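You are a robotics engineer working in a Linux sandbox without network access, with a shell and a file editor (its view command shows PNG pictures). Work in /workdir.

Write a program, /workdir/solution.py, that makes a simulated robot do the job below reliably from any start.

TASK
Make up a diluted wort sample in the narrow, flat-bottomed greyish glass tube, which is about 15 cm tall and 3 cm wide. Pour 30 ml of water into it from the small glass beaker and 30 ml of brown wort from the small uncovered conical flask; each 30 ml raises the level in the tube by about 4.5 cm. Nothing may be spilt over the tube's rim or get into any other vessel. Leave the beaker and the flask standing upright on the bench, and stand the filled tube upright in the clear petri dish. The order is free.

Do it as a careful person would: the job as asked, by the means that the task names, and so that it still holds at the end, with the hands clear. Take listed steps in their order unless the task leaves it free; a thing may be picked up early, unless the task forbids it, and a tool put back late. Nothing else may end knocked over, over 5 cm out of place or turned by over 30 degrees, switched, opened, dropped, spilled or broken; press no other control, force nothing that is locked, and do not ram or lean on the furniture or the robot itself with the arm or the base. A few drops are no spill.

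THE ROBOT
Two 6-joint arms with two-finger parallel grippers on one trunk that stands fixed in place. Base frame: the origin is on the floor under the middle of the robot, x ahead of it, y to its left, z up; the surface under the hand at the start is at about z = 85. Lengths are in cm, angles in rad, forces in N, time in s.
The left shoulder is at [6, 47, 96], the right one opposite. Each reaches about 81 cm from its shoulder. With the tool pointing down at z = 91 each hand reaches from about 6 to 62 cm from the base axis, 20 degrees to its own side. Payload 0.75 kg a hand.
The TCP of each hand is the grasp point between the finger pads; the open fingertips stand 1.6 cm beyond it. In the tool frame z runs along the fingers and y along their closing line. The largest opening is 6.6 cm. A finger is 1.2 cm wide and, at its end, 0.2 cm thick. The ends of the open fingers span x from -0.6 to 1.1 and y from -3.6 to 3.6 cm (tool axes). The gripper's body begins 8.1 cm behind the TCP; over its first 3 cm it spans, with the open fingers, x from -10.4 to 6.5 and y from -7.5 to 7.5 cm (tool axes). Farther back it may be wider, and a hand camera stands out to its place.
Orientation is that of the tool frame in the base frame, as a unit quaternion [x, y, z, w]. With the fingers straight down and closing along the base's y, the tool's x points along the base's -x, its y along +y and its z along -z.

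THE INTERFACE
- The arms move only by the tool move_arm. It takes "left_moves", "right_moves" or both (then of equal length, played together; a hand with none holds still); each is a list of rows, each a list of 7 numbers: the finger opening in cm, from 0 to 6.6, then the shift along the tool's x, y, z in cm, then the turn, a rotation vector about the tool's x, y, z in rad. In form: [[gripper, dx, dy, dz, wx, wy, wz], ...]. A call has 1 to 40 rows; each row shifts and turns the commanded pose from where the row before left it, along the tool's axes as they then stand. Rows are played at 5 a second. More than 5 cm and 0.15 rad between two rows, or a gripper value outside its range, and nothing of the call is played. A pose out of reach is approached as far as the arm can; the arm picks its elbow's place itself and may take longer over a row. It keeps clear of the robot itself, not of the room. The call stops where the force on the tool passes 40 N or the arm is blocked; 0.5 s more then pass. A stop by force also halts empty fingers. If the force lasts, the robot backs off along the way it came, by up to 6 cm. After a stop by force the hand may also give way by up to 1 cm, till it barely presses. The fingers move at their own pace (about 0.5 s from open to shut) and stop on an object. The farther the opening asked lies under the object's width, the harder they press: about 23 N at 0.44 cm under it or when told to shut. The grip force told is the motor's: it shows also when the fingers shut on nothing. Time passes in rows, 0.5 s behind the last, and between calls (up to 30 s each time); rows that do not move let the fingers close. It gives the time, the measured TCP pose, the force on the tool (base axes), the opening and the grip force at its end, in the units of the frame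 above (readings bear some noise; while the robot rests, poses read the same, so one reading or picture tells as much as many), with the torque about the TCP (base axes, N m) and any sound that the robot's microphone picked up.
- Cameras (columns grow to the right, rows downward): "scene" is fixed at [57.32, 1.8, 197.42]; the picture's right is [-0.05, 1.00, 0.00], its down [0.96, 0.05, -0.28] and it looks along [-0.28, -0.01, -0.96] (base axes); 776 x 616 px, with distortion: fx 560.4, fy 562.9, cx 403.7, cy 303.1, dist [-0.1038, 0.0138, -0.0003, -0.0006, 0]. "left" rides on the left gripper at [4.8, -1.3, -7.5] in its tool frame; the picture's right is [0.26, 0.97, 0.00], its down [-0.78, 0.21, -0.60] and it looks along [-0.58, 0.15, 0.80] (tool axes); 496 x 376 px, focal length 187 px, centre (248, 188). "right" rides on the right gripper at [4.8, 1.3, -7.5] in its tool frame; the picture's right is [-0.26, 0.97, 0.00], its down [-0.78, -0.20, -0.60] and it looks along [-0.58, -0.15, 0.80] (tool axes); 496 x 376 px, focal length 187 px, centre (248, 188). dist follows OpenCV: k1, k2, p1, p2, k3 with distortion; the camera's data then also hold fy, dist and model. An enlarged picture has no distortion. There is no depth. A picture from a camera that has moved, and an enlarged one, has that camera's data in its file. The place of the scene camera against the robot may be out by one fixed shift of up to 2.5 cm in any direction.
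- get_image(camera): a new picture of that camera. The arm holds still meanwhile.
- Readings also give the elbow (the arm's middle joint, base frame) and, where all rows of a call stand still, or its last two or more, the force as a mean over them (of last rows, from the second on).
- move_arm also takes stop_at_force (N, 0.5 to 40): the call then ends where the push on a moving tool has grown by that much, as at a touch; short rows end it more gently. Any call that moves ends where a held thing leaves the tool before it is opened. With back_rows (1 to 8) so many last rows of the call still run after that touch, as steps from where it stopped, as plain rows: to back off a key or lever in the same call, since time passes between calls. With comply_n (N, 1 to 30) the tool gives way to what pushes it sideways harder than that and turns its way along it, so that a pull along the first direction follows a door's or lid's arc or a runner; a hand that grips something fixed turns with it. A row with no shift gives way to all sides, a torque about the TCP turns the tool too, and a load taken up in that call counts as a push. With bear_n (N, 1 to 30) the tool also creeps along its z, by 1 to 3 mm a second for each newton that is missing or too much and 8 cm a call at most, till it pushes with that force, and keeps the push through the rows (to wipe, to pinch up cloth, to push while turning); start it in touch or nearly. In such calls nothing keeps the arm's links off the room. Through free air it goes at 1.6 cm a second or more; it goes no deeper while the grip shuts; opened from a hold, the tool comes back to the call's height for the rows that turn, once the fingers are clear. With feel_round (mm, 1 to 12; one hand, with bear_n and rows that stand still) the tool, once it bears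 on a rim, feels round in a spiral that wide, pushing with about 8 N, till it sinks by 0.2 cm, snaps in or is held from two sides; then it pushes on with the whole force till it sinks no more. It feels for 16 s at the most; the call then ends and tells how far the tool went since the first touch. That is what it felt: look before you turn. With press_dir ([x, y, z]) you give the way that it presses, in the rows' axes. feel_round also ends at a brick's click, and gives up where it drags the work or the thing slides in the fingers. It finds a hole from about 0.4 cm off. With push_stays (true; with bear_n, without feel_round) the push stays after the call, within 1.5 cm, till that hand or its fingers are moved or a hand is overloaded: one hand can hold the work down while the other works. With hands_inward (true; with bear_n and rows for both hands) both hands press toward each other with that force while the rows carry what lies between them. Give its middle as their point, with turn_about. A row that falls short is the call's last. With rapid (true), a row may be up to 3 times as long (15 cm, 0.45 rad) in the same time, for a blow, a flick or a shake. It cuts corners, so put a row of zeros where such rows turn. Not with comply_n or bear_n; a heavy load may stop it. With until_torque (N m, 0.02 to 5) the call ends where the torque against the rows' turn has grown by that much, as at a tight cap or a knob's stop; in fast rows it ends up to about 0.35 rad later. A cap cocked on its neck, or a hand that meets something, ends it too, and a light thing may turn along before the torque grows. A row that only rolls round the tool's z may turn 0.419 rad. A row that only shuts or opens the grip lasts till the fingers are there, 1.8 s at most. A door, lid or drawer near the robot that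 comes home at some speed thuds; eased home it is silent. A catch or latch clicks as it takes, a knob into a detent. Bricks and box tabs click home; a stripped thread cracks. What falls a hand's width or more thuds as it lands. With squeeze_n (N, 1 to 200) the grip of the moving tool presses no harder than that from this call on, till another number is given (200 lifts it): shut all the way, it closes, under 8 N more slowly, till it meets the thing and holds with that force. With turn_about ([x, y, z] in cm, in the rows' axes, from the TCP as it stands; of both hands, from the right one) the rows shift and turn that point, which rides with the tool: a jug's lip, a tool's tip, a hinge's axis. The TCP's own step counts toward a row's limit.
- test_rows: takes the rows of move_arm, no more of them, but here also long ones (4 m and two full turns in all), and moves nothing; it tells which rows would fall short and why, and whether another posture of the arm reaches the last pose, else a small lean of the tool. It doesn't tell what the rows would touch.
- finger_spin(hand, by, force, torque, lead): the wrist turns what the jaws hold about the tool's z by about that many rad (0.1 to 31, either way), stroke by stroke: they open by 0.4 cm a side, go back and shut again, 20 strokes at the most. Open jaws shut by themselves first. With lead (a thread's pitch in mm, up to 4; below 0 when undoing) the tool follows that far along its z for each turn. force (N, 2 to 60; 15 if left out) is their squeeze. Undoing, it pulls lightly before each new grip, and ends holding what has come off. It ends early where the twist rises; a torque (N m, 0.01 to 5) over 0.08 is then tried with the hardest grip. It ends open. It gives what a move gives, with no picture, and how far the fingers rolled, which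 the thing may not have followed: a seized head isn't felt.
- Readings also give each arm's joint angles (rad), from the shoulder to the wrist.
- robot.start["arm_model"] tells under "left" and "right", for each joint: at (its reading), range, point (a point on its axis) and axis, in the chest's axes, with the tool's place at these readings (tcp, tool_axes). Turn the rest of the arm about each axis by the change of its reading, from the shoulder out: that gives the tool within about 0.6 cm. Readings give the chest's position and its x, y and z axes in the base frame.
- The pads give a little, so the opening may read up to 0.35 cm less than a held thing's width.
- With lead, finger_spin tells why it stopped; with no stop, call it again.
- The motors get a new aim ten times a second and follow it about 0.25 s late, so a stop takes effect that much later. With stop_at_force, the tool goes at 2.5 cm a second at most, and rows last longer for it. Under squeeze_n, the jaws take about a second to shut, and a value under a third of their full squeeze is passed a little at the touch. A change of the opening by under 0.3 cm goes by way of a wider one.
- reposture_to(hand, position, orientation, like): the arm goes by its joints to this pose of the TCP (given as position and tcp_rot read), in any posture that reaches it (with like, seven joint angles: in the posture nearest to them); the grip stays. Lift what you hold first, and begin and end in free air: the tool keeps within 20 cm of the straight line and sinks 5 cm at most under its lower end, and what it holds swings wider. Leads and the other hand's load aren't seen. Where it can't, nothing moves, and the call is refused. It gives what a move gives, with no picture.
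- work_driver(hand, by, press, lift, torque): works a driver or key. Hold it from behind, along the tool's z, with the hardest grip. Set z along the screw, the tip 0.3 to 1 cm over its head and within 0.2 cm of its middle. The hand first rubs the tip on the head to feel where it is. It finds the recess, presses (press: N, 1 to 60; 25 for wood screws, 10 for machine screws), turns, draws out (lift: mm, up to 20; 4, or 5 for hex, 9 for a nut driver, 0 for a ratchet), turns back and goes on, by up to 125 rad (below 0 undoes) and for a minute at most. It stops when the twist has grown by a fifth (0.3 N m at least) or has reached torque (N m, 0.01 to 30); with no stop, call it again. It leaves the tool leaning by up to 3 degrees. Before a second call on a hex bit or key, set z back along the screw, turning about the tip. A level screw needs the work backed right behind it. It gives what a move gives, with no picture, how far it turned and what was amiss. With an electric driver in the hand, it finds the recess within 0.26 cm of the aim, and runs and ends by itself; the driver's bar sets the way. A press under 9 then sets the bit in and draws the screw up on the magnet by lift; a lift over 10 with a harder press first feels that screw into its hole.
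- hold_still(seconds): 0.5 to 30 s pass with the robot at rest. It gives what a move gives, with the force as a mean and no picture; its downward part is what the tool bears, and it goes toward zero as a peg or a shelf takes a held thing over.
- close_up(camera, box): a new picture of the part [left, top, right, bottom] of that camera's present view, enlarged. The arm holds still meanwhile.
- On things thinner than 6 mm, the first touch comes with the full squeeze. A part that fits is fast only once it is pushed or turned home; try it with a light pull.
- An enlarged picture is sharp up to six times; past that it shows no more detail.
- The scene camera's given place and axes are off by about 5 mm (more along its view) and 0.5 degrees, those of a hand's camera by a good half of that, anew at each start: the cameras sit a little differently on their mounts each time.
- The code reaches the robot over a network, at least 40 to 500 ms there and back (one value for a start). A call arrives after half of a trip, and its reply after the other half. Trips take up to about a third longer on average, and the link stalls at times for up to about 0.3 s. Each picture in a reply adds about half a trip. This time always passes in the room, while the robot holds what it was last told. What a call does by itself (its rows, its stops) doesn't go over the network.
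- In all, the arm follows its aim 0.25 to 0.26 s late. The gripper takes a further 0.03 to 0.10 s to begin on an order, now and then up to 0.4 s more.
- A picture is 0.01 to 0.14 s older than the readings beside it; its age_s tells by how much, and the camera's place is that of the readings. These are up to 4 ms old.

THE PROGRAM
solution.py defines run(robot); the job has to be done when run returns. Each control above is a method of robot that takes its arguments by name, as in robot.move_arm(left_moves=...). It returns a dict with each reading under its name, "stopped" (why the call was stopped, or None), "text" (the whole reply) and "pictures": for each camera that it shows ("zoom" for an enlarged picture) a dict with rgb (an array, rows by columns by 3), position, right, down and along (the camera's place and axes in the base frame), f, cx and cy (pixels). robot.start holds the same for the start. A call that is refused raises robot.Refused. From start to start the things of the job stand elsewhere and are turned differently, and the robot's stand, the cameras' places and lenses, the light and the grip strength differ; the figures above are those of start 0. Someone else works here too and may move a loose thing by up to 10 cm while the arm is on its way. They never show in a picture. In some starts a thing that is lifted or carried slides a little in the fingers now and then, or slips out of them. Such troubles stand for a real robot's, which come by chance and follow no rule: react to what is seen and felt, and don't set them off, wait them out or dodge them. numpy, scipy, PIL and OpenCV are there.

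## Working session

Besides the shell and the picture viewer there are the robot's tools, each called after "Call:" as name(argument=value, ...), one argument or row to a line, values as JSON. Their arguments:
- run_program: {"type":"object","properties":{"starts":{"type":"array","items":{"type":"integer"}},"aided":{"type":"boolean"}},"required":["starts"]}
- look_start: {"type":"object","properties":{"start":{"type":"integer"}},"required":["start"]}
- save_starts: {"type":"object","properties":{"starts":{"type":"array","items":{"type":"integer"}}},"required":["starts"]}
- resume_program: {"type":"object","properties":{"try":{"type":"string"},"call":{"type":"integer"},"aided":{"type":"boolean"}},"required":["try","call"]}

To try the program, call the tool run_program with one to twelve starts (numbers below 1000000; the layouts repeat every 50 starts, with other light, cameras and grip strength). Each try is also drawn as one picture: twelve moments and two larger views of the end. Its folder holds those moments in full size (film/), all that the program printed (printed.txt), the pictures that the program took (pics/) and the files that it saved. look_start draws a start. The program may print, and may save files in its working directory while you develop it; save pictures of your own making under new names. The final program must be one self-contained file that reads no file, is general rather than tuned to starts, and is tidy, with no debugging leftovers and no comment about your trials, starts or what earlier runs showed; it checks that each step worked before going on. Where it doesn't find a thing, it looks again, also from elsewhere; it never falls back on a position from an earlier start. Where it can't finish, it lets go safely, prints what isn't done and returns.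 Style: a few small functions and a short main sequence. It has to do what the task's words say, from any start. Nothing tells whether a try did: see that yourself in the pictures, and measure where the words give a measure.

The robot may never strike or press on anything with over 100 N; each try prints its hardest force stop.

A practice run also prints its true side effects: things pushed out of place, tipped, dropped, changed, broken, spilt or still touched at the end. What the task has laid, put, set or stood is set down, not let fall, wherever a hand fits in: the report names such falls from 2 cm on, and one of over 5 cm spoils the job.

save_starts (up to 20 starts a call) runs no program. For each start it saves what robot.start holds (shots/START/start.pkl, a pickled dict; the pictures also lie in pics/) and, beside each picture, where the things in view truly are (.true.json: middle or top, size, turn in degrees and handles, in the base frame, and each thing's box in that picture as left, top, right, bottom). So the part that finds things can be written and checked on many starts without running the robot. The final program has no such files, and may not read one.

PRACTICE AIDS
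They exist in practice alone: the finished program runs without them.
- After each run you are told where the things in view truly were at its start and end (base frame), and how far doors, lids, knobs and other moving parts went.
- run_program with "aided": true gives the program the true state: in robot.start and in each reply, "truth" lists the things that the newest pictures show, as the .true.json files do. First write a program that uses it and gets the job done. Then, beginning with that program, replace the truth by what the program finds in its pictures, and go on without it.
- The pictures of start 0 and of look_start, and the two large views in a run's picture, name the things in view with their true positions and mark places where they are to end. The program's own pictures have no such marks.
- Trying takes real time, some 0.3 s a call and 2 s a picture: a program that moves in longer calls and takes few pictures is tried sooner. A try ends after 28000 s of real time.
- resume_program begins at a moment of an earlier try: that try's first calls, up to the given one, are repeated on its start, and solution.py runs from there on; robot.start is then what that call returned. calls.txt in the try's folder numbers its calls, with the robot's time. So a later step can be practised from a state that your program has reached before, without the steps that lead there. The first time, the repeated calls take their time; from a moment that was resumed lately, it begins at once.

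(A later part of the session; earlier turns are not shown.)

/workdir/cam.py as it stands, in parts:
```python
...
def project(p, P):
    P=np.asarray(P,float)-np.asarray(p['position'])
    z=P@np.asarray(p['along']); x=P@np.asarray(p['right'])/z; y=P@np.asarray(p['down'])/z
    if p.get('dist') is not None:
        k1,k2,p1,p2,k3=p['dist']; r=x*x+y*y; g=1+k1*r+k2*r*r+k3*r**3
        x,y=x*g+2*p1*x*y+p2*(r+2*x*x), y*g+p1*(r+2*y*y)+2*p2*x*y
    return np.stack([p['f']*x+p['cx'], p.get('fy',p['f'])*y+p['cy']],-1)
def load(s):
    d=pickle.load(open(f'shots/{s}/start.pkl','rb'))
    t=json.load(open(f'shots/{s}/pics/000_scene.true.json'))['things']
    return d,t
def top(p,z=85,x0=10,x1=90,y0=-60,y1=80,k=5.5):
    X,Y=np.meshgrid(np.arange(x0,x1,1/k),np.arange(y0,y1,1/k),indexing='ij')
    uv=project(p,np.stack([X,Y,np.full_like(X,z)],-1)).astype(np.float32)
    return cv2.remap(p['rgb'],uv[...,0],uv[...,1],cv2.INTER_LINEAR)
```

```bash
cd /workdir; cat cam.py; echo -----; cat tab.py; echo -----; cat mont.py; echo ----; cat ov.py; ls runs/010_start1; python tab.py | head -60
```

```text
import numpy as np, cv2, pickle, json
def project(p, P):
    P=np.asarray(P,float)-np.asarray(p['position'])
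    z=P@np.asarray(p['along']); x=P@np.asarray(p['right'])/z; y=P@np.asarray(p['down'])/z
    if p.get('dist') is not None:
        k1,k2,p1,p2,k3=p['dist']; r=x*x+y*y; g=1+k1*r+k2*r*r+k3*r**3
        x,y=x*g+2*p1*x*y+p2*(r+2*x*x), y*g+p1*(r+2*y*y)+2*p2*x*y
    return np.stack([p['f']*x+p['cx'], p.get('fy',p['f'])*y+p['cy']],-1)
def load(s):
    d=pickle.load(open(f'shots/{s}/start.pkl','rb'))
    t=json.load(open(f'shots/{s}/pics/000_scene.true.json'))['things']
    return d,t
def top(p,z=85,x0=10,x1=90,y0=-60,y1=80,k=5.5):
    X,Y=np.meshgrid(np.arange(x0,x1,1/k),np.arange(y0,y1,1/k),indexing='ij')
    uv=project(p,np.stack([X,Y,np.full_like(X,z)],-1)).astype(np.float32)
    return cv2.remap(p['rgb'],uv[...,0],uv[...,1],cv2.INTER_LINEAR)
-----
import json,pickle,glob,os
for s in sorted(int(x) for x in os.listdir('shots')):
    t=json.load(open(f'shots/{s}/pics/000_scene.true.json'))['things']
    d=pickle.load(open(f'shots/{s}/start.pkl','rb'))
    o=f'{s:3d} '
    for n in ['small beaker','comparison tube','small wort flask','petri dish']:
        x=[a for a in t if a['name']==n]
        o+= f"{n[-6:]} {x[0]['centre']} {x[0]['size']} {x[0]['yaw']:.0f} | " if x else f'{n} none |'
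    print(o, d['pictures']['scene']['position'])
-----
import sys,cv2,numpy as np
# usage: mont.py out cols width files...
out,cols,w=sys.argv[1],int(sys.argv[2]),int(sys.argv[3])
ims=[]
for f in sys.argv[4:]:
    im=cv2.imread(f); im=cv2.resize(im,(w,int(im.shape[0]*w/im.shape[1])),interpolation=cv2.INTER_AREA if w<im.shape[1] else cv2.INTER_CUBIC)
    cv2.putText(im,'/'.join(f.replace('runs/','').replace('pics/','').split('/')[-2:]),(3,14),0,0.5,(0,255,255),1); ims.append(im)
h=max(i.shape[0] for i in ims)
ims=[np.pad(i,((0,h-i.shape[0]),(0,0),(0,0))) for i in ims]
while len(ims)%cols: ims.append(ims[0]*0)
cv2.imwrite(out,np.vstack([np.hstack(ims[i:i+cols]) for i in range(0,len(ims),cols)]))
----
from lib import *
import sys
RINGS={'small beaker':[(3.4,0),(3.4,2.6),(3.4,9),(3.75,9.6)],'comparison tube':[(1.6,0),(1.6,15)],'small wort flask':[(4.25,1.2),(3.1,5.5),(1.7,11),(1.9,14.2)],'petri dish':[(4.4,0),(4.4,1.4)]}
def overlay(d,k=2):
    p=d['pic']; im=cv2.resize(p['rgb'][...,::-1],None,fx=k,fy=k,interpolation=cv2.INTER_CUBIC)
    a=np.linspace(0,6.283,40)
    for t in d['truth']:
        for r,h in RINGS.get(t['name'],[]):
            P=np.c_[t['centre'][0]+r*np.cos(a),t['centre'][1]+r*np.sin(a),0*a+t['foot_top_z'][0]+h]
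            if ((P-p['position'])@p['along']).min()<0.5: continue
            for u in project(p,P)*k: cv2.circle(im,(int(u[0]),int(u[1])),1,(0,255,0),-1)
    return im
if __name__=='__main__':
    ims=[cv2.resize(overlay(pickle.load(open(f,'rb'))),(992,752)) for f in sys.argv[1:]]
    while len(ims)%2: ims.append(ims[0]*0)
    cv2.imwrite('m.png',np.vstack([np.hstack(ims[i:i+2]) for i in range(0,len(ims),2)]))
calls.txt
film
film.png
pics
printed.txt
s001_scene_.jpg
s001_scene_.pkl
s002_right_.jpg
s002_right_.pkl
s003_scene_pre.jpg
s003_scene_pre.pkl
s004_right_held.jpg
s004_right_held.pkl
s005_scene_held.jpg
s005_scene_held.pkl
s006_scene_.jpg
s006_scene_.pkl
s007_left_.jpg
s007_left_.pkl
s008_scene_pre.jpg
s008_scene_pre.pkl
s009_left_obs.jpg
s009_left_obs.pkl
s010_left_obs.jpg
s010_left_obs.pkl
s011_left_.jpg
s011_left_.pkl
s012_right_.jpg
s012_right_.pkl
s013_left_obs.jpg
s013_left_obs.pkl
s014_left_.jpg
s014_left_.pkl
s015_scene_58.jpg
s015_scene_58.pkl
s016_left_58.jpg
s016_left_58.pkl
s017_scene_60.jpg
s017_scene_60.pkl
s018_left_60.jpg
s018_left_60.pkl
s019_scene_62.jpg
s019_scene_62.pkl
s020_left_62.jpg
s020_left_62.pkl
s021_scene_63.jpg
s021_scene_63.pkl
s022_left_63.jpg
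s022_left_63.pkl
s023_scene_64.jpg
s023_scene_64.pkl
s024_left_64.jpg
s024_left_64.pkl
s025_scene_65.jpg
s025_scene_65.pkl
s026_left_65.jpg
s026_left_65.pkl
s027_scene_66.jpg
s027_scene_66.pkl
s028_left_66.jpg
s028_left_66.pkl
s029_scene_67.jpg
s029_scene_67.pkl
s030_left_67.jpg
s030_left_67.pkl
s031_scene_68.jpg
s031_scene_68.pkl
s032_left_68.jpg
s032_left_68.pkl
s033_scene_69.jpg
s033_scene_69.pkl
s034_left_69.jpg
s034_left_69.pkl
s035_scene_70.jpg
s035_scene_70.pkl
s036_left_70.jpg
s036_left_70.pkl
s037_scene_71.jpg
s037_scene_71.pkl
s038_left_71.jpg
s038_left_71.pkl
s039_scene_72.jpg
s039_scene_72.pkl
s040_left_72.jpg
s040_left_72.pkl
s041_scene_72.jpg
s041_scene_72.pkl
s042_left_72.jpg
s042_left_72.pkl
solution.py
  0 beaker [35.2, 1.8, 89.8] [7.7, 7.5, 9.6] 123 | n tube [34.9, 12.5, 92.5] [3.2, 3.2, 15.0] -115 |  flask [40.4, 22.5, 92.1] [8.5, 8.5, 14.2] 70 | i dish [55.5, -13.8, 85.7] [8.8, 8.8, 1.4] -137 |  [ 57.32   1.8  197.42]
  1 beaker [37.3, -5.4, 89.8] [7.7, 7.5, 9.6] -11 | n tube [48.1, 7.6, 92.5] [3.2, 3.2, 15.0] 161 |  flask [45.7, 17.9, 92.1] [8.5, 8.5, 14.2] -92 | i dish [61.4, -0.5, 85.7] [8.8, 8.8, 1.4] 84 |  [ 56.53  22.35 198.49]
  2 beaker [37.9, 3.0, 89.8] [7.7, 7.5, 9.6] 160 | n tube [40.7, 20.2, 92.5] [3.2, 3.2, 15.0] -129 |  flask [48.6, 40.3, 92.1] [8.5, 8.5, 14.2] -89 | i dish [53.9, 3.2, 85.7] [8.8, 8.8, 1.4] -132 |  [ 28.98  29.18 196.01]
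  3 beaker [40.0, -10.7, 89.8] [7.7, 7.5, 9.6] 31 | n tube [33.6, 17.5, 92.5] [3.2, 3.2, 15.0] 168 |  flask [45.4, 21.8, 92.1] [8.5, 8.5, 14.2] -98 | i dish [54.9, 4.9, 85.7] [8.8, 8.8, 1.4] 89 |  [ 26.72  33.56 193.17]
  4 beaker [46.3, -6.4, 89.8] [7.7, 7.5, 9.6] 60 | n tube [39.2, 6.6, 92.5] [3.2, 3.2, 15.0] 19 |  flask [41.5, 18.7, 92.1] [8.5, 8.5, 14.2] 167 | i dish [58.9, -11.4, 85.7] [8.8, 8.8, 1.4] 19 |  [ 59.47  -1.65 197.02]
  5 beaker [46.1, -6.6, 89.8] [7.7, 7.5, 9.6] 102 | n tube [38.5, 19.5, 92.5] [3.2, 3.2, 15.0] 173 |  flask [46.1, 34.4, 92.1] [8.5, 8.5, 14.2] 98 | i dish [69.5, 8.7, 85.7] [8.8, 8.8, 1.4] -85 |  [ 31.53  26.16 192.01]
  6 beaker [35.1, -6.0, 89.8] [7.7, 7.5, 9.6] -151 | n tube [51.0, 2.7, 92.5] [3.2, 3.2, 15.0] -19 |  flask [44.1, 13.5, 92.1] [8.5, 8.5, 14.2] -92 | i dish [65.6, -15.3, 85.7] [8.8, 8.8, 1.4] 163 |  [ 49.47  -8.27 200.36]
  7 beaker [38.4, -5.9, 89.8] [7.7, 7.5, 9.6] -15 | n tube [50.5, 18.3, 92.5] [3.2, 3.2, 15.0] -122 |  flask [37.2, 28.7, 92.1] [8.5, 8.5, 14.2] 98 | i dish [69.8, -9.6, 85.7] [8.8, 8.8, 1.4] 46 |  [ 55.31   9.54 200.77]
  8 beaker [40.0, -11.8, 89.8] [7.7, 7.5, 9.6] -41 | n tube [44.9, 10.5, 92.5] [3.2, 3.2, 15.0] 17 |  flask [48.0, 26.1, 92.1] [8.5, 8.5, 14.2] 82 | i dish [55.8, -2.0, 85.7] [8.8, 8.8, 1.4] 84 |  [ 34.14  -4.77 199.19]
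  9 beaker [36.6, -8.6, 89.8] [7.7, 7.5, 9.6] -150 | n tube [51.5, 7.0, 92.5] [3.2, 3.2, 15.0] 124 |  flask [46.9, 20.7, 92.1] [8.5, 8.5, 14.2] -84 | i dish [54.4, -15.8, 85.7] [8.8, 8.8, 1.4] -63 |  [ 62.11   4.97 196.98]
 10 beaker [50.8, 4.0, 89.8] [7.7, 7.5, 9.6] 169 | n tube [53.0, 17.6, 92.5] [3.2, 3.2, 15.0] 15 |  flask [44.0, 36.4, 92.1] [8.5, 8.5, 14.2] 24 | i dish [70.0, 10.1, 85.7] [8.8, 8.8, 1.4] 176 |  [ 55.42  24.32 199.22]
 11 beaker [40.2, -4.2, 89.8] [7.7, 7.5, 9.6] -92 | n tube [44.1, 11.6, 92.5] [3.2, 3.2, 15.0] 87 |  flask [44.7, 29.4, 92.1] [8.5, 8.5, 14.2] -145 | i dish [70.3, -13.6, 85.7] [8.8, 8.8, 1.4] 128 |  [ 40.13  -4.37 202.03]
 12 beaker [35.5, -3.6, 89.8] [7.7, 7.5, 9.6] 9 | n tube [50.0, 18.0, 92.5] [3.2, 3.2, 15.0] -96 |  flask [41.8, 32.6, 92.1] [8.5, 8.5, 14.2] 71 | i dish [58.3, -3.6, 85.7] [8.8, 8.8, 1.4] 49 |  [ 32.79  25.49 196.59]
 13 beaker [34.7, -7.6, 89.8] [7.7, 7.5, 9.6] 28 | n tube [46.6, 3.5, 92.5] [3.2, 3.2, 15.0] -48 |  flask [45.0, 19.4, 92.1] [8.5, 8.5, 14.2] 125 | i dish [64.7, -22.1, 85.7] [8.8, 8.8, 1.4] -112 |  [ 61.67 -13.75 194.56]
 14 beaker [54.9, 0.6, 89.8] [7.7, 7.5, 9.6] 63 | n tube [34.8, 17.5, 92.5] [3.2, 3.2, 15.0] -138 |  flask [37.7, 32.6, 92.1] [8.5, 8.5, 14.2] -26 | i dish [59.6, -17.3, 85.7] [8.8, 8.8, 1.4] 21 |  [ 22.21  16.18 197.48]
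 15 beaker [45.8, -5.3, 89.8] [7.7, 7.5, 9.6] -176 | n tube [42.7, 11.2, 92.5] [3.2, 3.2, 15.0] 111 |  flask [42.9, 31.9, 92.1] [8.5, 8.5, 14.2] 169 | i dish [60.5, -1.0, 85.7] [8.8, 8.8, 1.4] -175 |  [ 59.33  11.17 194.39]
 16 beaker [36.0, 29.8, 89.8] [7.7, 7.5, 9.6] 118 | n tube [38.4, 57.1, 92.5] [3.2, 3.2, 15.0] -105 |  flask [32.5, 66.4, 92.1] [8.5, 8.5, 14.2] -133 | i dish [62.9, 37.4, 85.7] [8.8, 8.8, 1.4] 65 |  [ 52.39  30.12 211.6 ]
 17 beaker [39.1, 8.0, 89.8] [7.7, 7.5, 9.6] 0 | n tube [47.1, 14.2, 92.5] [3.2, 3.2, 15.0] -28 |  flask [47.2, 25.5, 92.1] [8.5, 8.5, 14.2] -65 | i dish [46.4, -12.5, 85.7] [8.8, 8.8, 1.4] -103 |  [ 44.51  -3.82 199.24]
 18 beaker [35.1, -4.1, 89.8] [7.7, 7.5, 9.6] -114 | n tube [52.2, 18.0, 92.5] [3.2, 3.2, 15.0] -70 |  flask [47.1, 31.1, 92.1] [8.5, 8.5, 14.2] -130 | i dish [48.0, -9.8, 85.7] [8.8, 8.8, 1.4] 114 |  [ 33.45   7.44 199.7 ]
 19 beaker [47.8, -8.3, 89.8] [7.7, 7.5, 9.6] 39 | n tube [52.2, 3.6, 92.5] [3.2, 3.2, 15.0] 26 |  flask [43.9, 18.0, 92.1] [8.5, 8.5, 14.2] 176 | i dish [63.3, -5.3, 85.7] [8.8, 8.8, 1.4] 40 |  [ 60.1   -1.31 200.64]
 20 beaker [36.8, -2.6, 89.8] [7.7, 7.5, 9.6] 175 | n tube [36.4, 13.9, 92.5] [3.2, 3.2, 15.0] 51 |  flask [41.3, 27.7, 92.1] [8.5, 8.5, 14.2] 124 | i dish [61.3, -7.2, 85.7] [8.8, 8.8, 1.4] -99 |  [ 47.59   9.57 199.8 ]
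 21 beaker [37.3, -3.0, 89.8] [7.7, 7.5, 9.6] -73 | n tube [33.8, 8.9, 92.5] [3.2, 3.2, 15.0] 142 |  flask [42.5, 23.0, 92.1] [8.5, 8.5, 14.2] -55 | i dish [58.0, -16.5, 85.7] [8.8, 8.8, 1.4] -124 |  [  2.29  40.33 224.57]
 22 beaker [44.1, -1.7, 89.8] [7.7, 7.5, 9.6] 171 | n tube [40.4, 8.2, 92.5] [3.2, 3.2, 15.0] -130 |  flask [42.9, 20.4, 92.1] [8.5, 8.5, 14.2] 102 | i dish [61.1, -13.0, 85.7] [8.8, 8.8, 1.4] 94 |  [ 54.85  16.64 199.44]
 23 beaker [34.6, 10.3, 89.8] [7.7, 7.5, 9.6] -38 | n tube [49.6, 24.1, 92.5] [3.2, 3.2, 15.0] -82 |  flask [39.3, 35.0, 92.1] [8.5, 8.5, 14.2] -104 | i dish [67.9, 14.0, 85.7] [8.8, 8.8, 1.4] 30 |  [ 51.9   14.21 196.39]
 24 beaker [39.7, -16.3, 89.8] [7.7, 7.5, 9.6] -38 | n tube [51.5, 11.4, 92.5] [3.2, 3.2, 15.0] 109 |  flask [42.2, 14.4, 92.1] [8.5, 8.5, 14.2] 91 | i dish [55.1, -14.6, 85.7] [8.8, 8.8, 1.4] -7 |  [ 32.69  10.45 200.15]
 25 beaker [44.3, -10.6, 89.8] [7.7, 7.5, 9.6] 157 | n tube [42.5, 13.2, 92.5] [3.2, 3.2, 15.0] -2 |  flask [40.2, 22.1, 92.1] [8.5, 8.5, 14.2] -80 | i dish [54.5, 5.3, 85.7] [8.8, 8.8, 1.4] 170 |  [ 55.49  19.67 196.1 ]
 26 beaker [31.1, -6.9, 89.8] [7.7, 7.5, 9.6] -174 | n tube [43.2, 7.2, 92.5] [3.2, 3.2, 15.0] -146 |  flask [43.9, 23.0, 92.1] [8.5, 8.5, 14.2] -161 | i dish [55.8, -21.2, 85.7] [8.8, 8.8, 1.4] -88 |  [ 32.44  -8.03 200.99]
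 27 beaker [47.3, -0.8, 89.8] [7.7, 7.5, 9.6] 105 | n tube [45.8, 12.5, 92.5] [3.2, 3.2, 15.0] 68 |  flask [41.8, 22.3, 92.1] [8.5, 8.5, 14.2] 180 | i dish [60.6, -14.4, 85.7] [8.8, 8.8, 1.4] 122 |  [ 58.56   5.13 199.51]
 28 beaker [32.5, -13.5, 89.8] [7.7, 7.5, 9.6] 130 | n tube [51.5, 14.8, 92.5] [3.2, 3.2, 15.0] 168 |  flask [45.1, 25.3, 92.1] [8.5, 8.5, 14.2] 180 | i dish [64.5, -2.0, 85.7] [8.8, 8.8, 1.4] -56 |  [ 55.14   7.61 198.4 ]
 29 beaker [39.0, -5.6, 89.8] [7.7, 7.5, 9.6] -156 | n tube [34.3, 4.1, 92.5] [3.2, 3.2, 15.0] -63 |  flask [39.2, 15.5, 92.1] [8.5, 8.5, 14.2] -30 | i dish [68.3, -15.3, 85.7] [8.8, 8.8, 1.4] -106 |  [ 53.85  10.7  200.14]
 30 beaker [48.4, 14.5, 89.8] [7.7, 7.5, 9.6] 15 | n tube [37.6, 19.9, 92.5] [3.2, 3.2, 15.0] -37 |  flask [48.9, 42.4, 92.1] [8.5, 8.5, 14.2] 104 | i dish [54.6, -11.3, 85.7] [8.8, 8.8, 1.4] 7 |  [ 40.49  12.76 203.19]
 31 beaker [37.4, 2.6, 89.8] [7.7, 7.5, 9.6] 20 | n tube [51.7, 20.5, 92.5] [3.2, 3.2, 15.0] -153 |  flask [35.6, 29.2, 92.1] [8.5, 8.5, 14.2] -67 | i dish [64.3, -3.5, 85.7] [8.8, 8.8, 1.4] 44 |  [ 42.47  10.02 200.52]
 32 beaker [42.4, -10.1, 89.8] [7.7, 7.5, 9.6] 105 | n tube [44.8, 15.6, 92.5] [3.2, 3.2, 15.0] 164 |  flask [48.0, 34.3, 92.1] [8.5, 8.5, 14.2] 89 | i dish [61.7, 5.1, 85.7] [8.8, 8.8, 1.4] 106 |  [ 62.43   4.7  199.09]
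 33 beaker [36.8, -6.6, 89.8] [7.7, 7.5, 9.6] -97 | n tube [38.5, 16.9, 92.5] [3.2, 3.2, 15.0] 50 |  flask [48.7, 20.6, 92.1] [8.5, 8.5, 14.2] -106 | i dish [55.7, -2.3, 85.7] [8.8, 8.8, 1.4] -176 |  [ 20.33  -1.17 198.74]
 34 beaker [38.2, 4.2, 89.8] [7.7, 7.5, 9.6] 69 | n tube [39.9, 14.1, 92.5] [3.2, 3.2, 15.0] 148 |  flask [53.9, 43.3, 92.1] [8.5, 8.5, 14.2] -170 | i dish [69.6, 9.3, 85.7] [8.8, 8.8, 1.4] 18 |  [ 57.61   1.73 202.64]
 35 beaker [37.4, -13.9, 89.8] [7.7, 7.5, 9.6] -171 | n tube [41.6, 10.2, 92.5] [3.2, 3.2, 15.0] -163 |  flask [37.9, 26.9, 92.1] [8.5, 8.5, 14.2] -120 | i dish [56.9, -24.3, 85.7] [8.8, 8.8, 1.4] -29 |  [ 58.21  26.43 231.89]
 36 beaker [51.1, -7.7, 89.8] [7.7, 7.5, 9.6] -20 | n tube [44.5, 9.3, 92.5] [3.2, 3.2, 15.0] -19 |  flask [39.3, 22.4, 92.1] [8.5, 8.5, 14.2] -83 | i dish [64.2, 4.3, 85.7] [8.8, 8.8, 1.4] -51 |  [ 43.81  -1.58 195.89]
 37 beaker [47.9, 2.0, 89.8] [7.7, 7.5, 9.6] -161 | n tube [57.1, 14.1, 92.5] [3.2, 3.2, 15.0] 25 |  flask [53.4, 30.9, 92.1] [8.5, 8.5, 14.2] -7 | i dish [57.4, -17.0, 85.7] [8.8, 8.8, 1.4] -2 |  [ 53.18  -6.9  198.85]
 38 beaker [33.0, -1.2, 89.8] [7.7, 7.5, 9.6] 108 | n tube [40.9, 9.3, 92.5] [3.2, 3.2, 15.0] -106 |  flask [42.4, 21.2, 92.1] [8.5, 8.5, 14.2] 114 | i dish [67.0, -12.8, 85.7] [8.8, 8.8, 1.4] 63 |  [ 48.31  -3.08 201.  ]
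 39 beaker [37.6, -3.9, 89.8] [7.7, 7.5, 9.6] 75 | n tube [43.3, 13.2, 92.5] [3.2, 3.2, 15.0] -45 |  flask [37.4, 26.7, 92.1] [8.5, 8.5, 14.2] -161 | i dish [58.3, -15.7, 85.7] [8.8, 8.8, 1.4] 116 |  [ 44.03   8.51 200.17]
```

```bash
cd /workdir; python mont.py m.png 4 496 runs/010_start1/s0{16,26,28,30,32,34,36,38,40,42}*.jpg runs/010_start1/s01{1,4}*.jpg; python mont.py m1.png 3 640 runs/010_start1/s0{15,29,33,37,39,41}*.jpg; cat runs/010_start1/printed.txt | tail -40
```

```text
   true ['comparison tube', [48.1, 7.6, 92.5], 161.0, 0, [85.0, 100.0]]
[34.5] shut left p [48.37  7.44 97.72] lag [-0.05  0.1  -0.17] [ 0.7  -0.1  -0.15] q [-0.96  0.42  1.55  1.11  0.73 -1.52] w 2.83 32.9 F [-6.6, 10.0, 0.8]
   true ['comparison tube', [48.2, 7.6, 92.5], 160.0, 1, [85.0, 100.0]]
   true ['comparison tube', [48.4, 7.2, 107.2], 161.0, 2, [99.6, 114.7]]
[38.0] up left p [ 48.74   7.03 112.46] lag [ 0.32 -0.31 -2.43] [2.58 1.05 0.14] q [-0.96  0.38  1.12  0.76  1.05 -0.98] w 2.83 33.0 F [-1.4, 4.4, -11.0]
[43.1] place left p [39.07 -4.   97.89] lag [-0.04 -0.08  0.48] [ 0.07 -0.55  0.05] q [-1.15  0.45  1.51  1.06  0.55 -1.34] w 2.83 33.3 F [0.0, -5.0, 8.2]
   true ['comparison tube', [39.0, -3.8, 92.5], 136.0, 0, [85.0, 100.0]]
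[50.3] obs left p [ 26.1    2.87 106.62] lag [ 0.14 -0.24 -2.02] [ 2.96 -0.5  -0.26] q [-1.34  0.19  1.42  0.54  1.24 -1.03] w 6.59 0.2 F [0.5, 3.2, -10.1]
   true ['small beaker', [50.8, -6.9, 106.4], -15.0, 5, [101.2, 111.6]]
   true ['small beaker', [49.1, -6.1, 103.4], -14.0, 45, [97.1, 109.6]]
[59.6]  right p [ 48.83  -5.53 108.25] lag [ 0.32  0.23 -2.1 ] [-1.79  1.69 -0.39] q [ 0.83  0.27  1.44 -0.36  0.51 -0.57] w 0.73 33.0 F [14.9, 16.2, 2.4]
   true ['small beaker', [45.9, -5.5, 103.4], -17.0, 57, [97.3, 109.5]]
[63.7]  right p [ 44.37  -4.89 107.81] lag [ 0.07  0.15 -1.5 ] [-1.14  0.72 -0.27] q [ 0.95  0.17  1.67 -1.08  0.4   0.08] w 0.7 32.9 F [4.9, 9.3, -2.8]
[69.1] obs left p [ 38.29  11.05 108.4 ] lag [-0.18  0.1  -0.24] [ 0.82 -0.33  0.06] q [-0.68  0.12  1.46 -0.43  1.14  0.85] w 6.59 0.1 F [-14.0, 9.3, -8.5]
[73.0] 58 right p [ 44.41  -4.86 108.29] lag [ 0.18  0.06 -0.45] [-0.35  0.55 -0.11] q [ 0.96  0.17  1.69 -1.22  0.41  0.18] w 0.7 32.8 F [6.3, 6.4, 1.7]
   true ['small beaker', [46.1, -5.5, 104.0], -19.0, 60, [97.9, 110.0]]
[76.7] 60 right p [ 43.93  -4.82 107.9 ] lag [ 0.03  0.   -0.01] [ 0.02  0.02 -0.17] q [ 0.98  0.17  1.72 -1.35  0.43  0.29] w 0.7 33.4 F [4.2, 3.6, 3.7]
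   true ['small beaker', [45.9, -5.5, 103.7], -19.0, 63, [97.8, 109.6]]
[80.0] 62 right p [ 43.85  -4.79 107.83] lag [-0.02 -0.08  0.21] [0.24 0.08 0.08] q [ 0.99  0.17  1.73 -1.41  0.44  0.33] w 0.7 32.5 F [0.2, -1.8, 1.7]
   true ['small beaker', [45.9, -5.5, 103.7], -18.0, 64, [97.9, 109.6]]
[83.1] 63 right p [ 43.83  -4.69 107.68] lag [ 0.01 -0.08  0.19] [ 0.52  0.09 -0.18] q [ 0.99  0.18  1.73 -1.46  0.46  0.37] w 0.7 33.3 F [0.7, -2.6, 2.5]
   true ['small beaker', [45.9, -5.4, 103.6], -19.0, 65, [97.9, 109.4]]
[86.2] 64 right p [ 43.75  -4.59 107.71] lag [ 0.06 -0.01  0.14] [ 0.34  0.28 -0.13] q [ 1.    0.18  1.73 -1.48  0.46  0.38] w 0.7 33.0 F [3.6, 1.8, 2.9]
   true ['small beaker', [45.9, -5.4, 103.7], -18.0, 66, [98.0, 109.4]]
[89.3] 65 right p [ 43.65  -4.6  107.64] lag [ 0.1   0.02 -0.07] [ 0.02  0.5  -0.1 ] q [ 1.    0.18  1.74 -1.52  0.47  0.41] w 0.7 32.7 F [4.7, 2.9, 3.0]
   true ['small beaker', [45.9, -5.4, 103.7], -18.0, 67, [98.1, 109.3]]
[92.3] 66 right p [ 43.55  -4.52 107.81] lag [ 0.14  0.11 -0.17] [ 0.15  0.4  -0.  ] q [ 1.01  0.18  1.75 -1.58  0.48  0.46] w 0.7 32.9 F [5.1, 4.4, 2.5]
   true ['small beaker', [45.9, -5.3, 103.9], -19.0, 68, [98.3, 109.5]]
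[95.2] 67 right p [ 43.4   -4.54 107.62] lag [ 0.14  0.16 -0.53] [-0.14  0.5   0.13] q [ 1.02  0.18  1.76 -1.61  0.49  0.47] w 0.7 32.8 F [6.3, 6.1, 1.1]
   true ['small beaker', [45.8, -5.4, 103.8], -18.0, 69, [98.3, 109.3]]
[98.3] 68 right p [ 43.32  -4.56 107.62] lag [ 0.15  0.15 -0.97] [-0.42  1.04  0.26] q [ 1.02  0.18  1.76 -1.63  0.5   0.48] w 0.7 32.9 F [4.2, 7.0, -0.5]
   true ['small beaker', [45.7, -5.4, 103.8], -18.0, 70, [98.4, 109.3]]
[101.7] 69 right p [ 43.25  -4.57 108.06] lag [ 0.2   0.12 -1.02] [-0.81  0.89 -0.12] q [ 1.03  0.18  1.77 -1.66  0.52  0.5 ] w 0.7 32.8 F [6.3, 6.7, -0.2]
   true ['small beaker', [45.8, -5.4, 104.4], -20.0, 72, [99.0, 109.7]]
[104.5] 70 right p [ 43.14  -4.47 108.16] lag [ 0.24  0.15 -1.05] [-0.72  1.02 -0.11] q [ 1.03  0.18  1.77 -1.7   0.53  0.53] w 0.7 32.6 F [5.1, 6.3, -1.8]
   true ['small beaker', [45.7, -5.2, 104.5], -21.0, 72, [99.1, 109.9]]
[107.7] 71 right p [ 42.98  -4.43 108.31] lag [ 0.23  0.2  -0.98] [-0.38  1.05 -0.17] q [ 1.03  0.18  1.78 -1.74  0.54  0.56] w 0.7 33.3 F [7.9, 9.2, -0.3]
   true ['small beaker', [45.6, -5.2, 104.7], -22.0, 73, [99.4, 110.0]]
[110.8] 72 right p [ 42.88  -4.46 108.43] lag [ 0.22  0.19 -0.86] [-0.48  0.56 -0.01] q [ 1.04  0.18  1.79 -1.77  0.55  0.58] w 0.7 33.0 F [7.4, 8.9, 0.7]
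   true ['small beaker', [45.6, -5.2, 104.9], -22.0, 75, [99.7, 110.1]]
```

View /workdir/m.png

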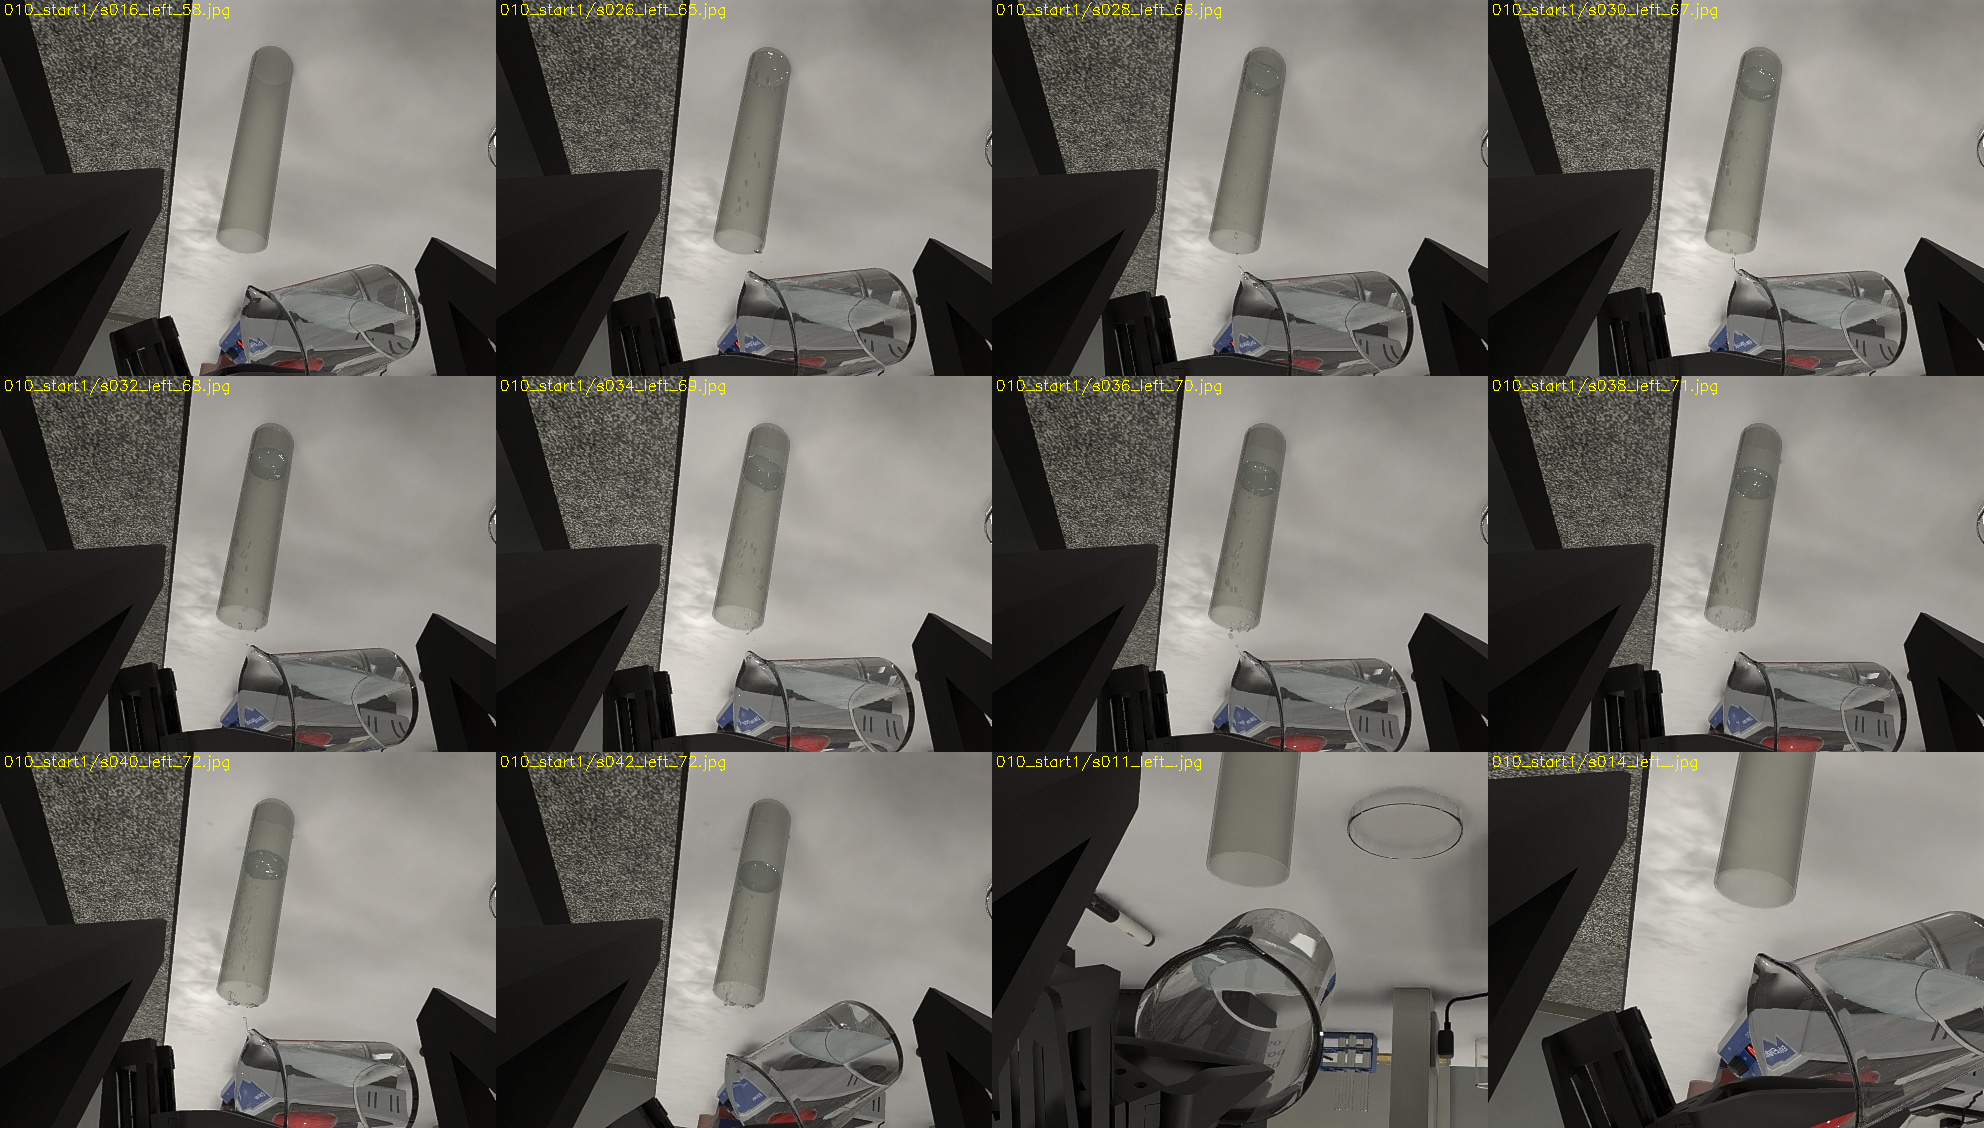

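View /workdir/m1.png

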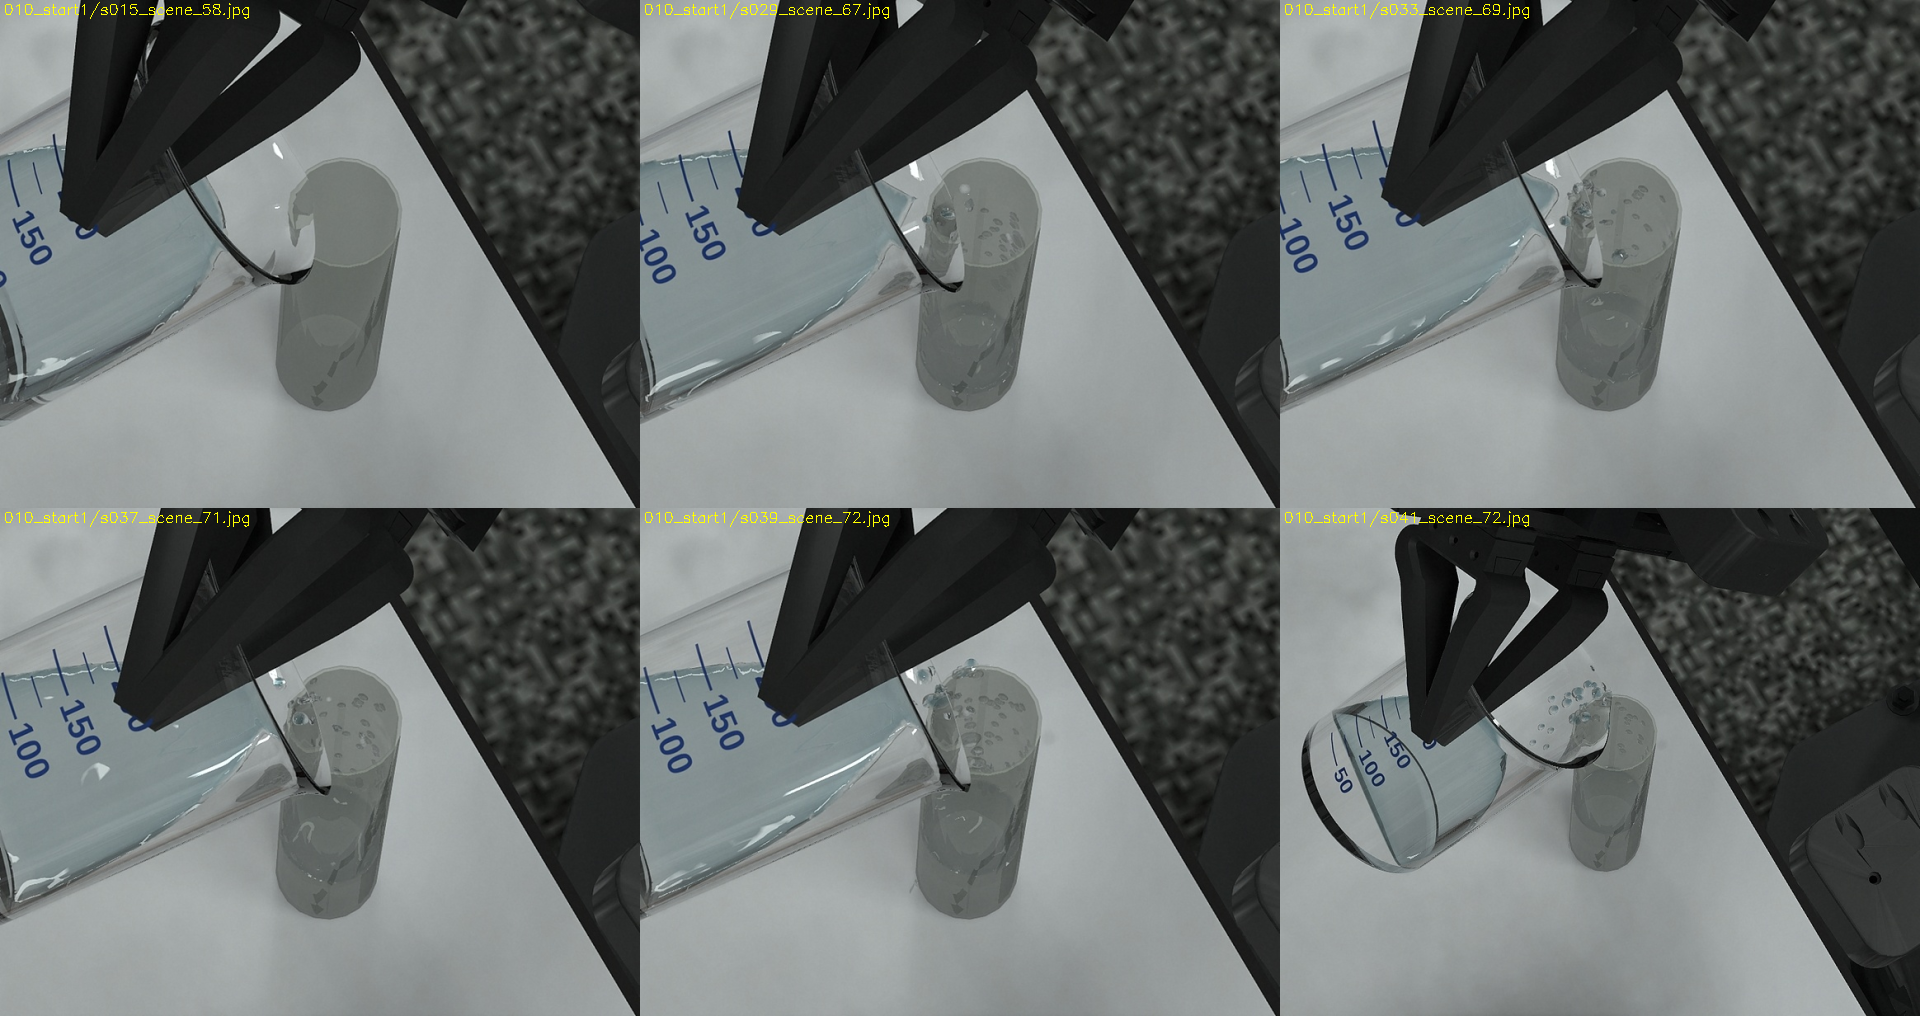

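View /workdir/start0/pics/000_scene.png

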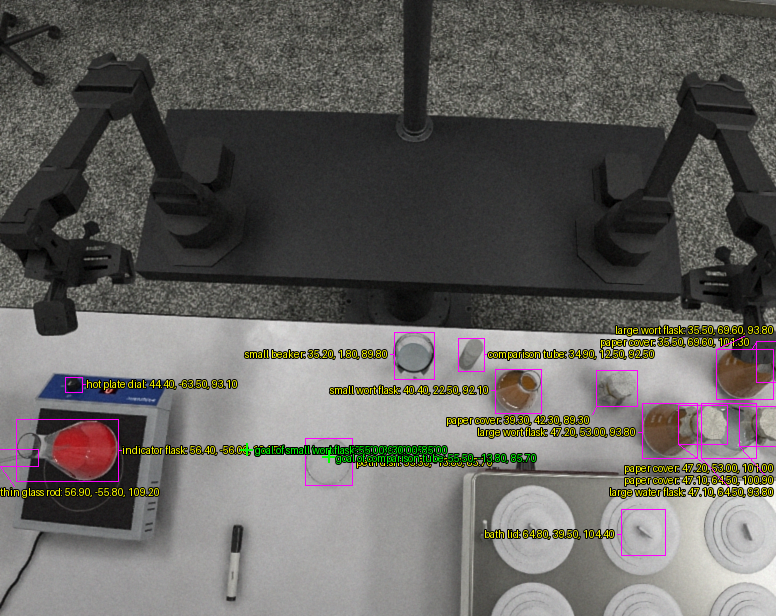

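```bash
cd /workdir; cat > camerr.py <<'E'
from cam import *
from scipy.optimize import least_squares
np.set_printoptions(precision=2,suppress=True,linewidth=170)
import itertools
E=[]
for s in range(40):
    d,t=load(s); p=d['pictures']['scene']
    out=[]
    for n in ['small beaker','comparison tube','small wort flask','petri dish']:
        x=[a for a in t if a['name']==n][0]
        c=np.array(x['centre']); b=np.array(x['box'],float)
        K=c+np.array(list(itertools.product([-.5,.5],repeat=3)))*x['size']
        def f(v):
            u=project(p,K+[v[0],v[1],0]); return (u.min(0)+u.max(0))/2-(b[:2]+b[2:])/2
        out.append(least_squares(f,[0,0]).x)
    E.append(np.mean(out,0))
    if s<12: print(s,np.ravel(out))
print(np.array(E).T)
print(x)
E
python camerr.py; python - <<'E'
import sys; sys.path.insert(0,'/workdir')
from cam import *
ims=[]
for s in range(0,20):
    d,t=load(s); im=top(d['pictures']['scene'],k=3.4)[...,::-1].copy(); cv2.putText(im,str(s),(5,20),0,.7,(0,255,255),2); ims.append(im)
cv2.imwrite('m.png',np.vstack([np.hstack(ims[i:i+4]) for i in range(0,20,4)]))
E
```

```text
0 [ 1.3   0.98  1.48  0.99  2.6  -0.18  1.6   1.07]
1 [-1.32 -0.83 -1.13 -0.63  0.05 -0.22 -0.98 -0.8 ]
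2 [-0.79 -0.05 -0.78  0.04 -1.62 -0.8  -0.93  0.06]
3 [1.96 0.22 1.95 0.45 0.66 1.36 2.14 0.32]
4 [ 0.36 -0.    0.49  0.14  1.22 -1.35  0.52  0.13]
5 [ 2.69  0.18  2.32  0.4   1.18 -0.02  2.57  0.6 ]
6 [0.35 1.5  0.46 1.49 0.45 0.32 0.73 1.53]
7 [-2.08 -0.47 -1.87 -0.38 -0.79 -1.11 -1.93 -0.32]
8 [-0.28 -0.94 -0.28 -1.09 -0.39 -2.82 -0.23 -0.92]
9 [-0.35 -0.41 -0.24 -0.16  0.91 -1.13  0.03 -0.09]
10 [-0.43 -0.28 -0.57  0.14  0.02 -0.67 -0.28  0.15]
11 [-0.61  1.47 -0.71  1.35 -0.46  0.07 -0.63  1.39]
[[ 1.75 -0.85 -1.03  1.68  0.65  2.19  0.5  -1.67 -0.29  0.08 -0.31 -0.61 -0.55  2.35 -0.93  1.44 -1.54 -1.02  1.21 -0.04  1.36  0.61 -0.08 -0.03 -1.1   0.39 -0.78
   0.04 -1.05  2.16  1.18 -0.81 -0.37  1.02 -0.74  1.09  1.26 -0.07 -0.44  1.41]
 [ 0.72 -0.62 -0.19  0.58 -0.27  0.29  1.21 -0.57 -1.44 -0.45 -0.16  1.07 -2.    0.8   1.48 -0.1   0.7   2.15 -0.59 -0.9   0.32  1.13 -0.7  -1.6   0.11  0.38 -0.91
   1.48  0.69  1.56 -0.51  0.52 -1.4  -0.18 -1.51 -0.75  1.74 -1.69 -1.95 -0.51]]
{'name': 'petri dish', 'centre': [58.3, -15.7, 85.7], 'size': [8.8, 8.8, 1.4], 'yaw': 116.0, 'tilt': 0, 'foot_top_z': [85.0, 86.4], 'box': [202, 324, 258, 379]}
```

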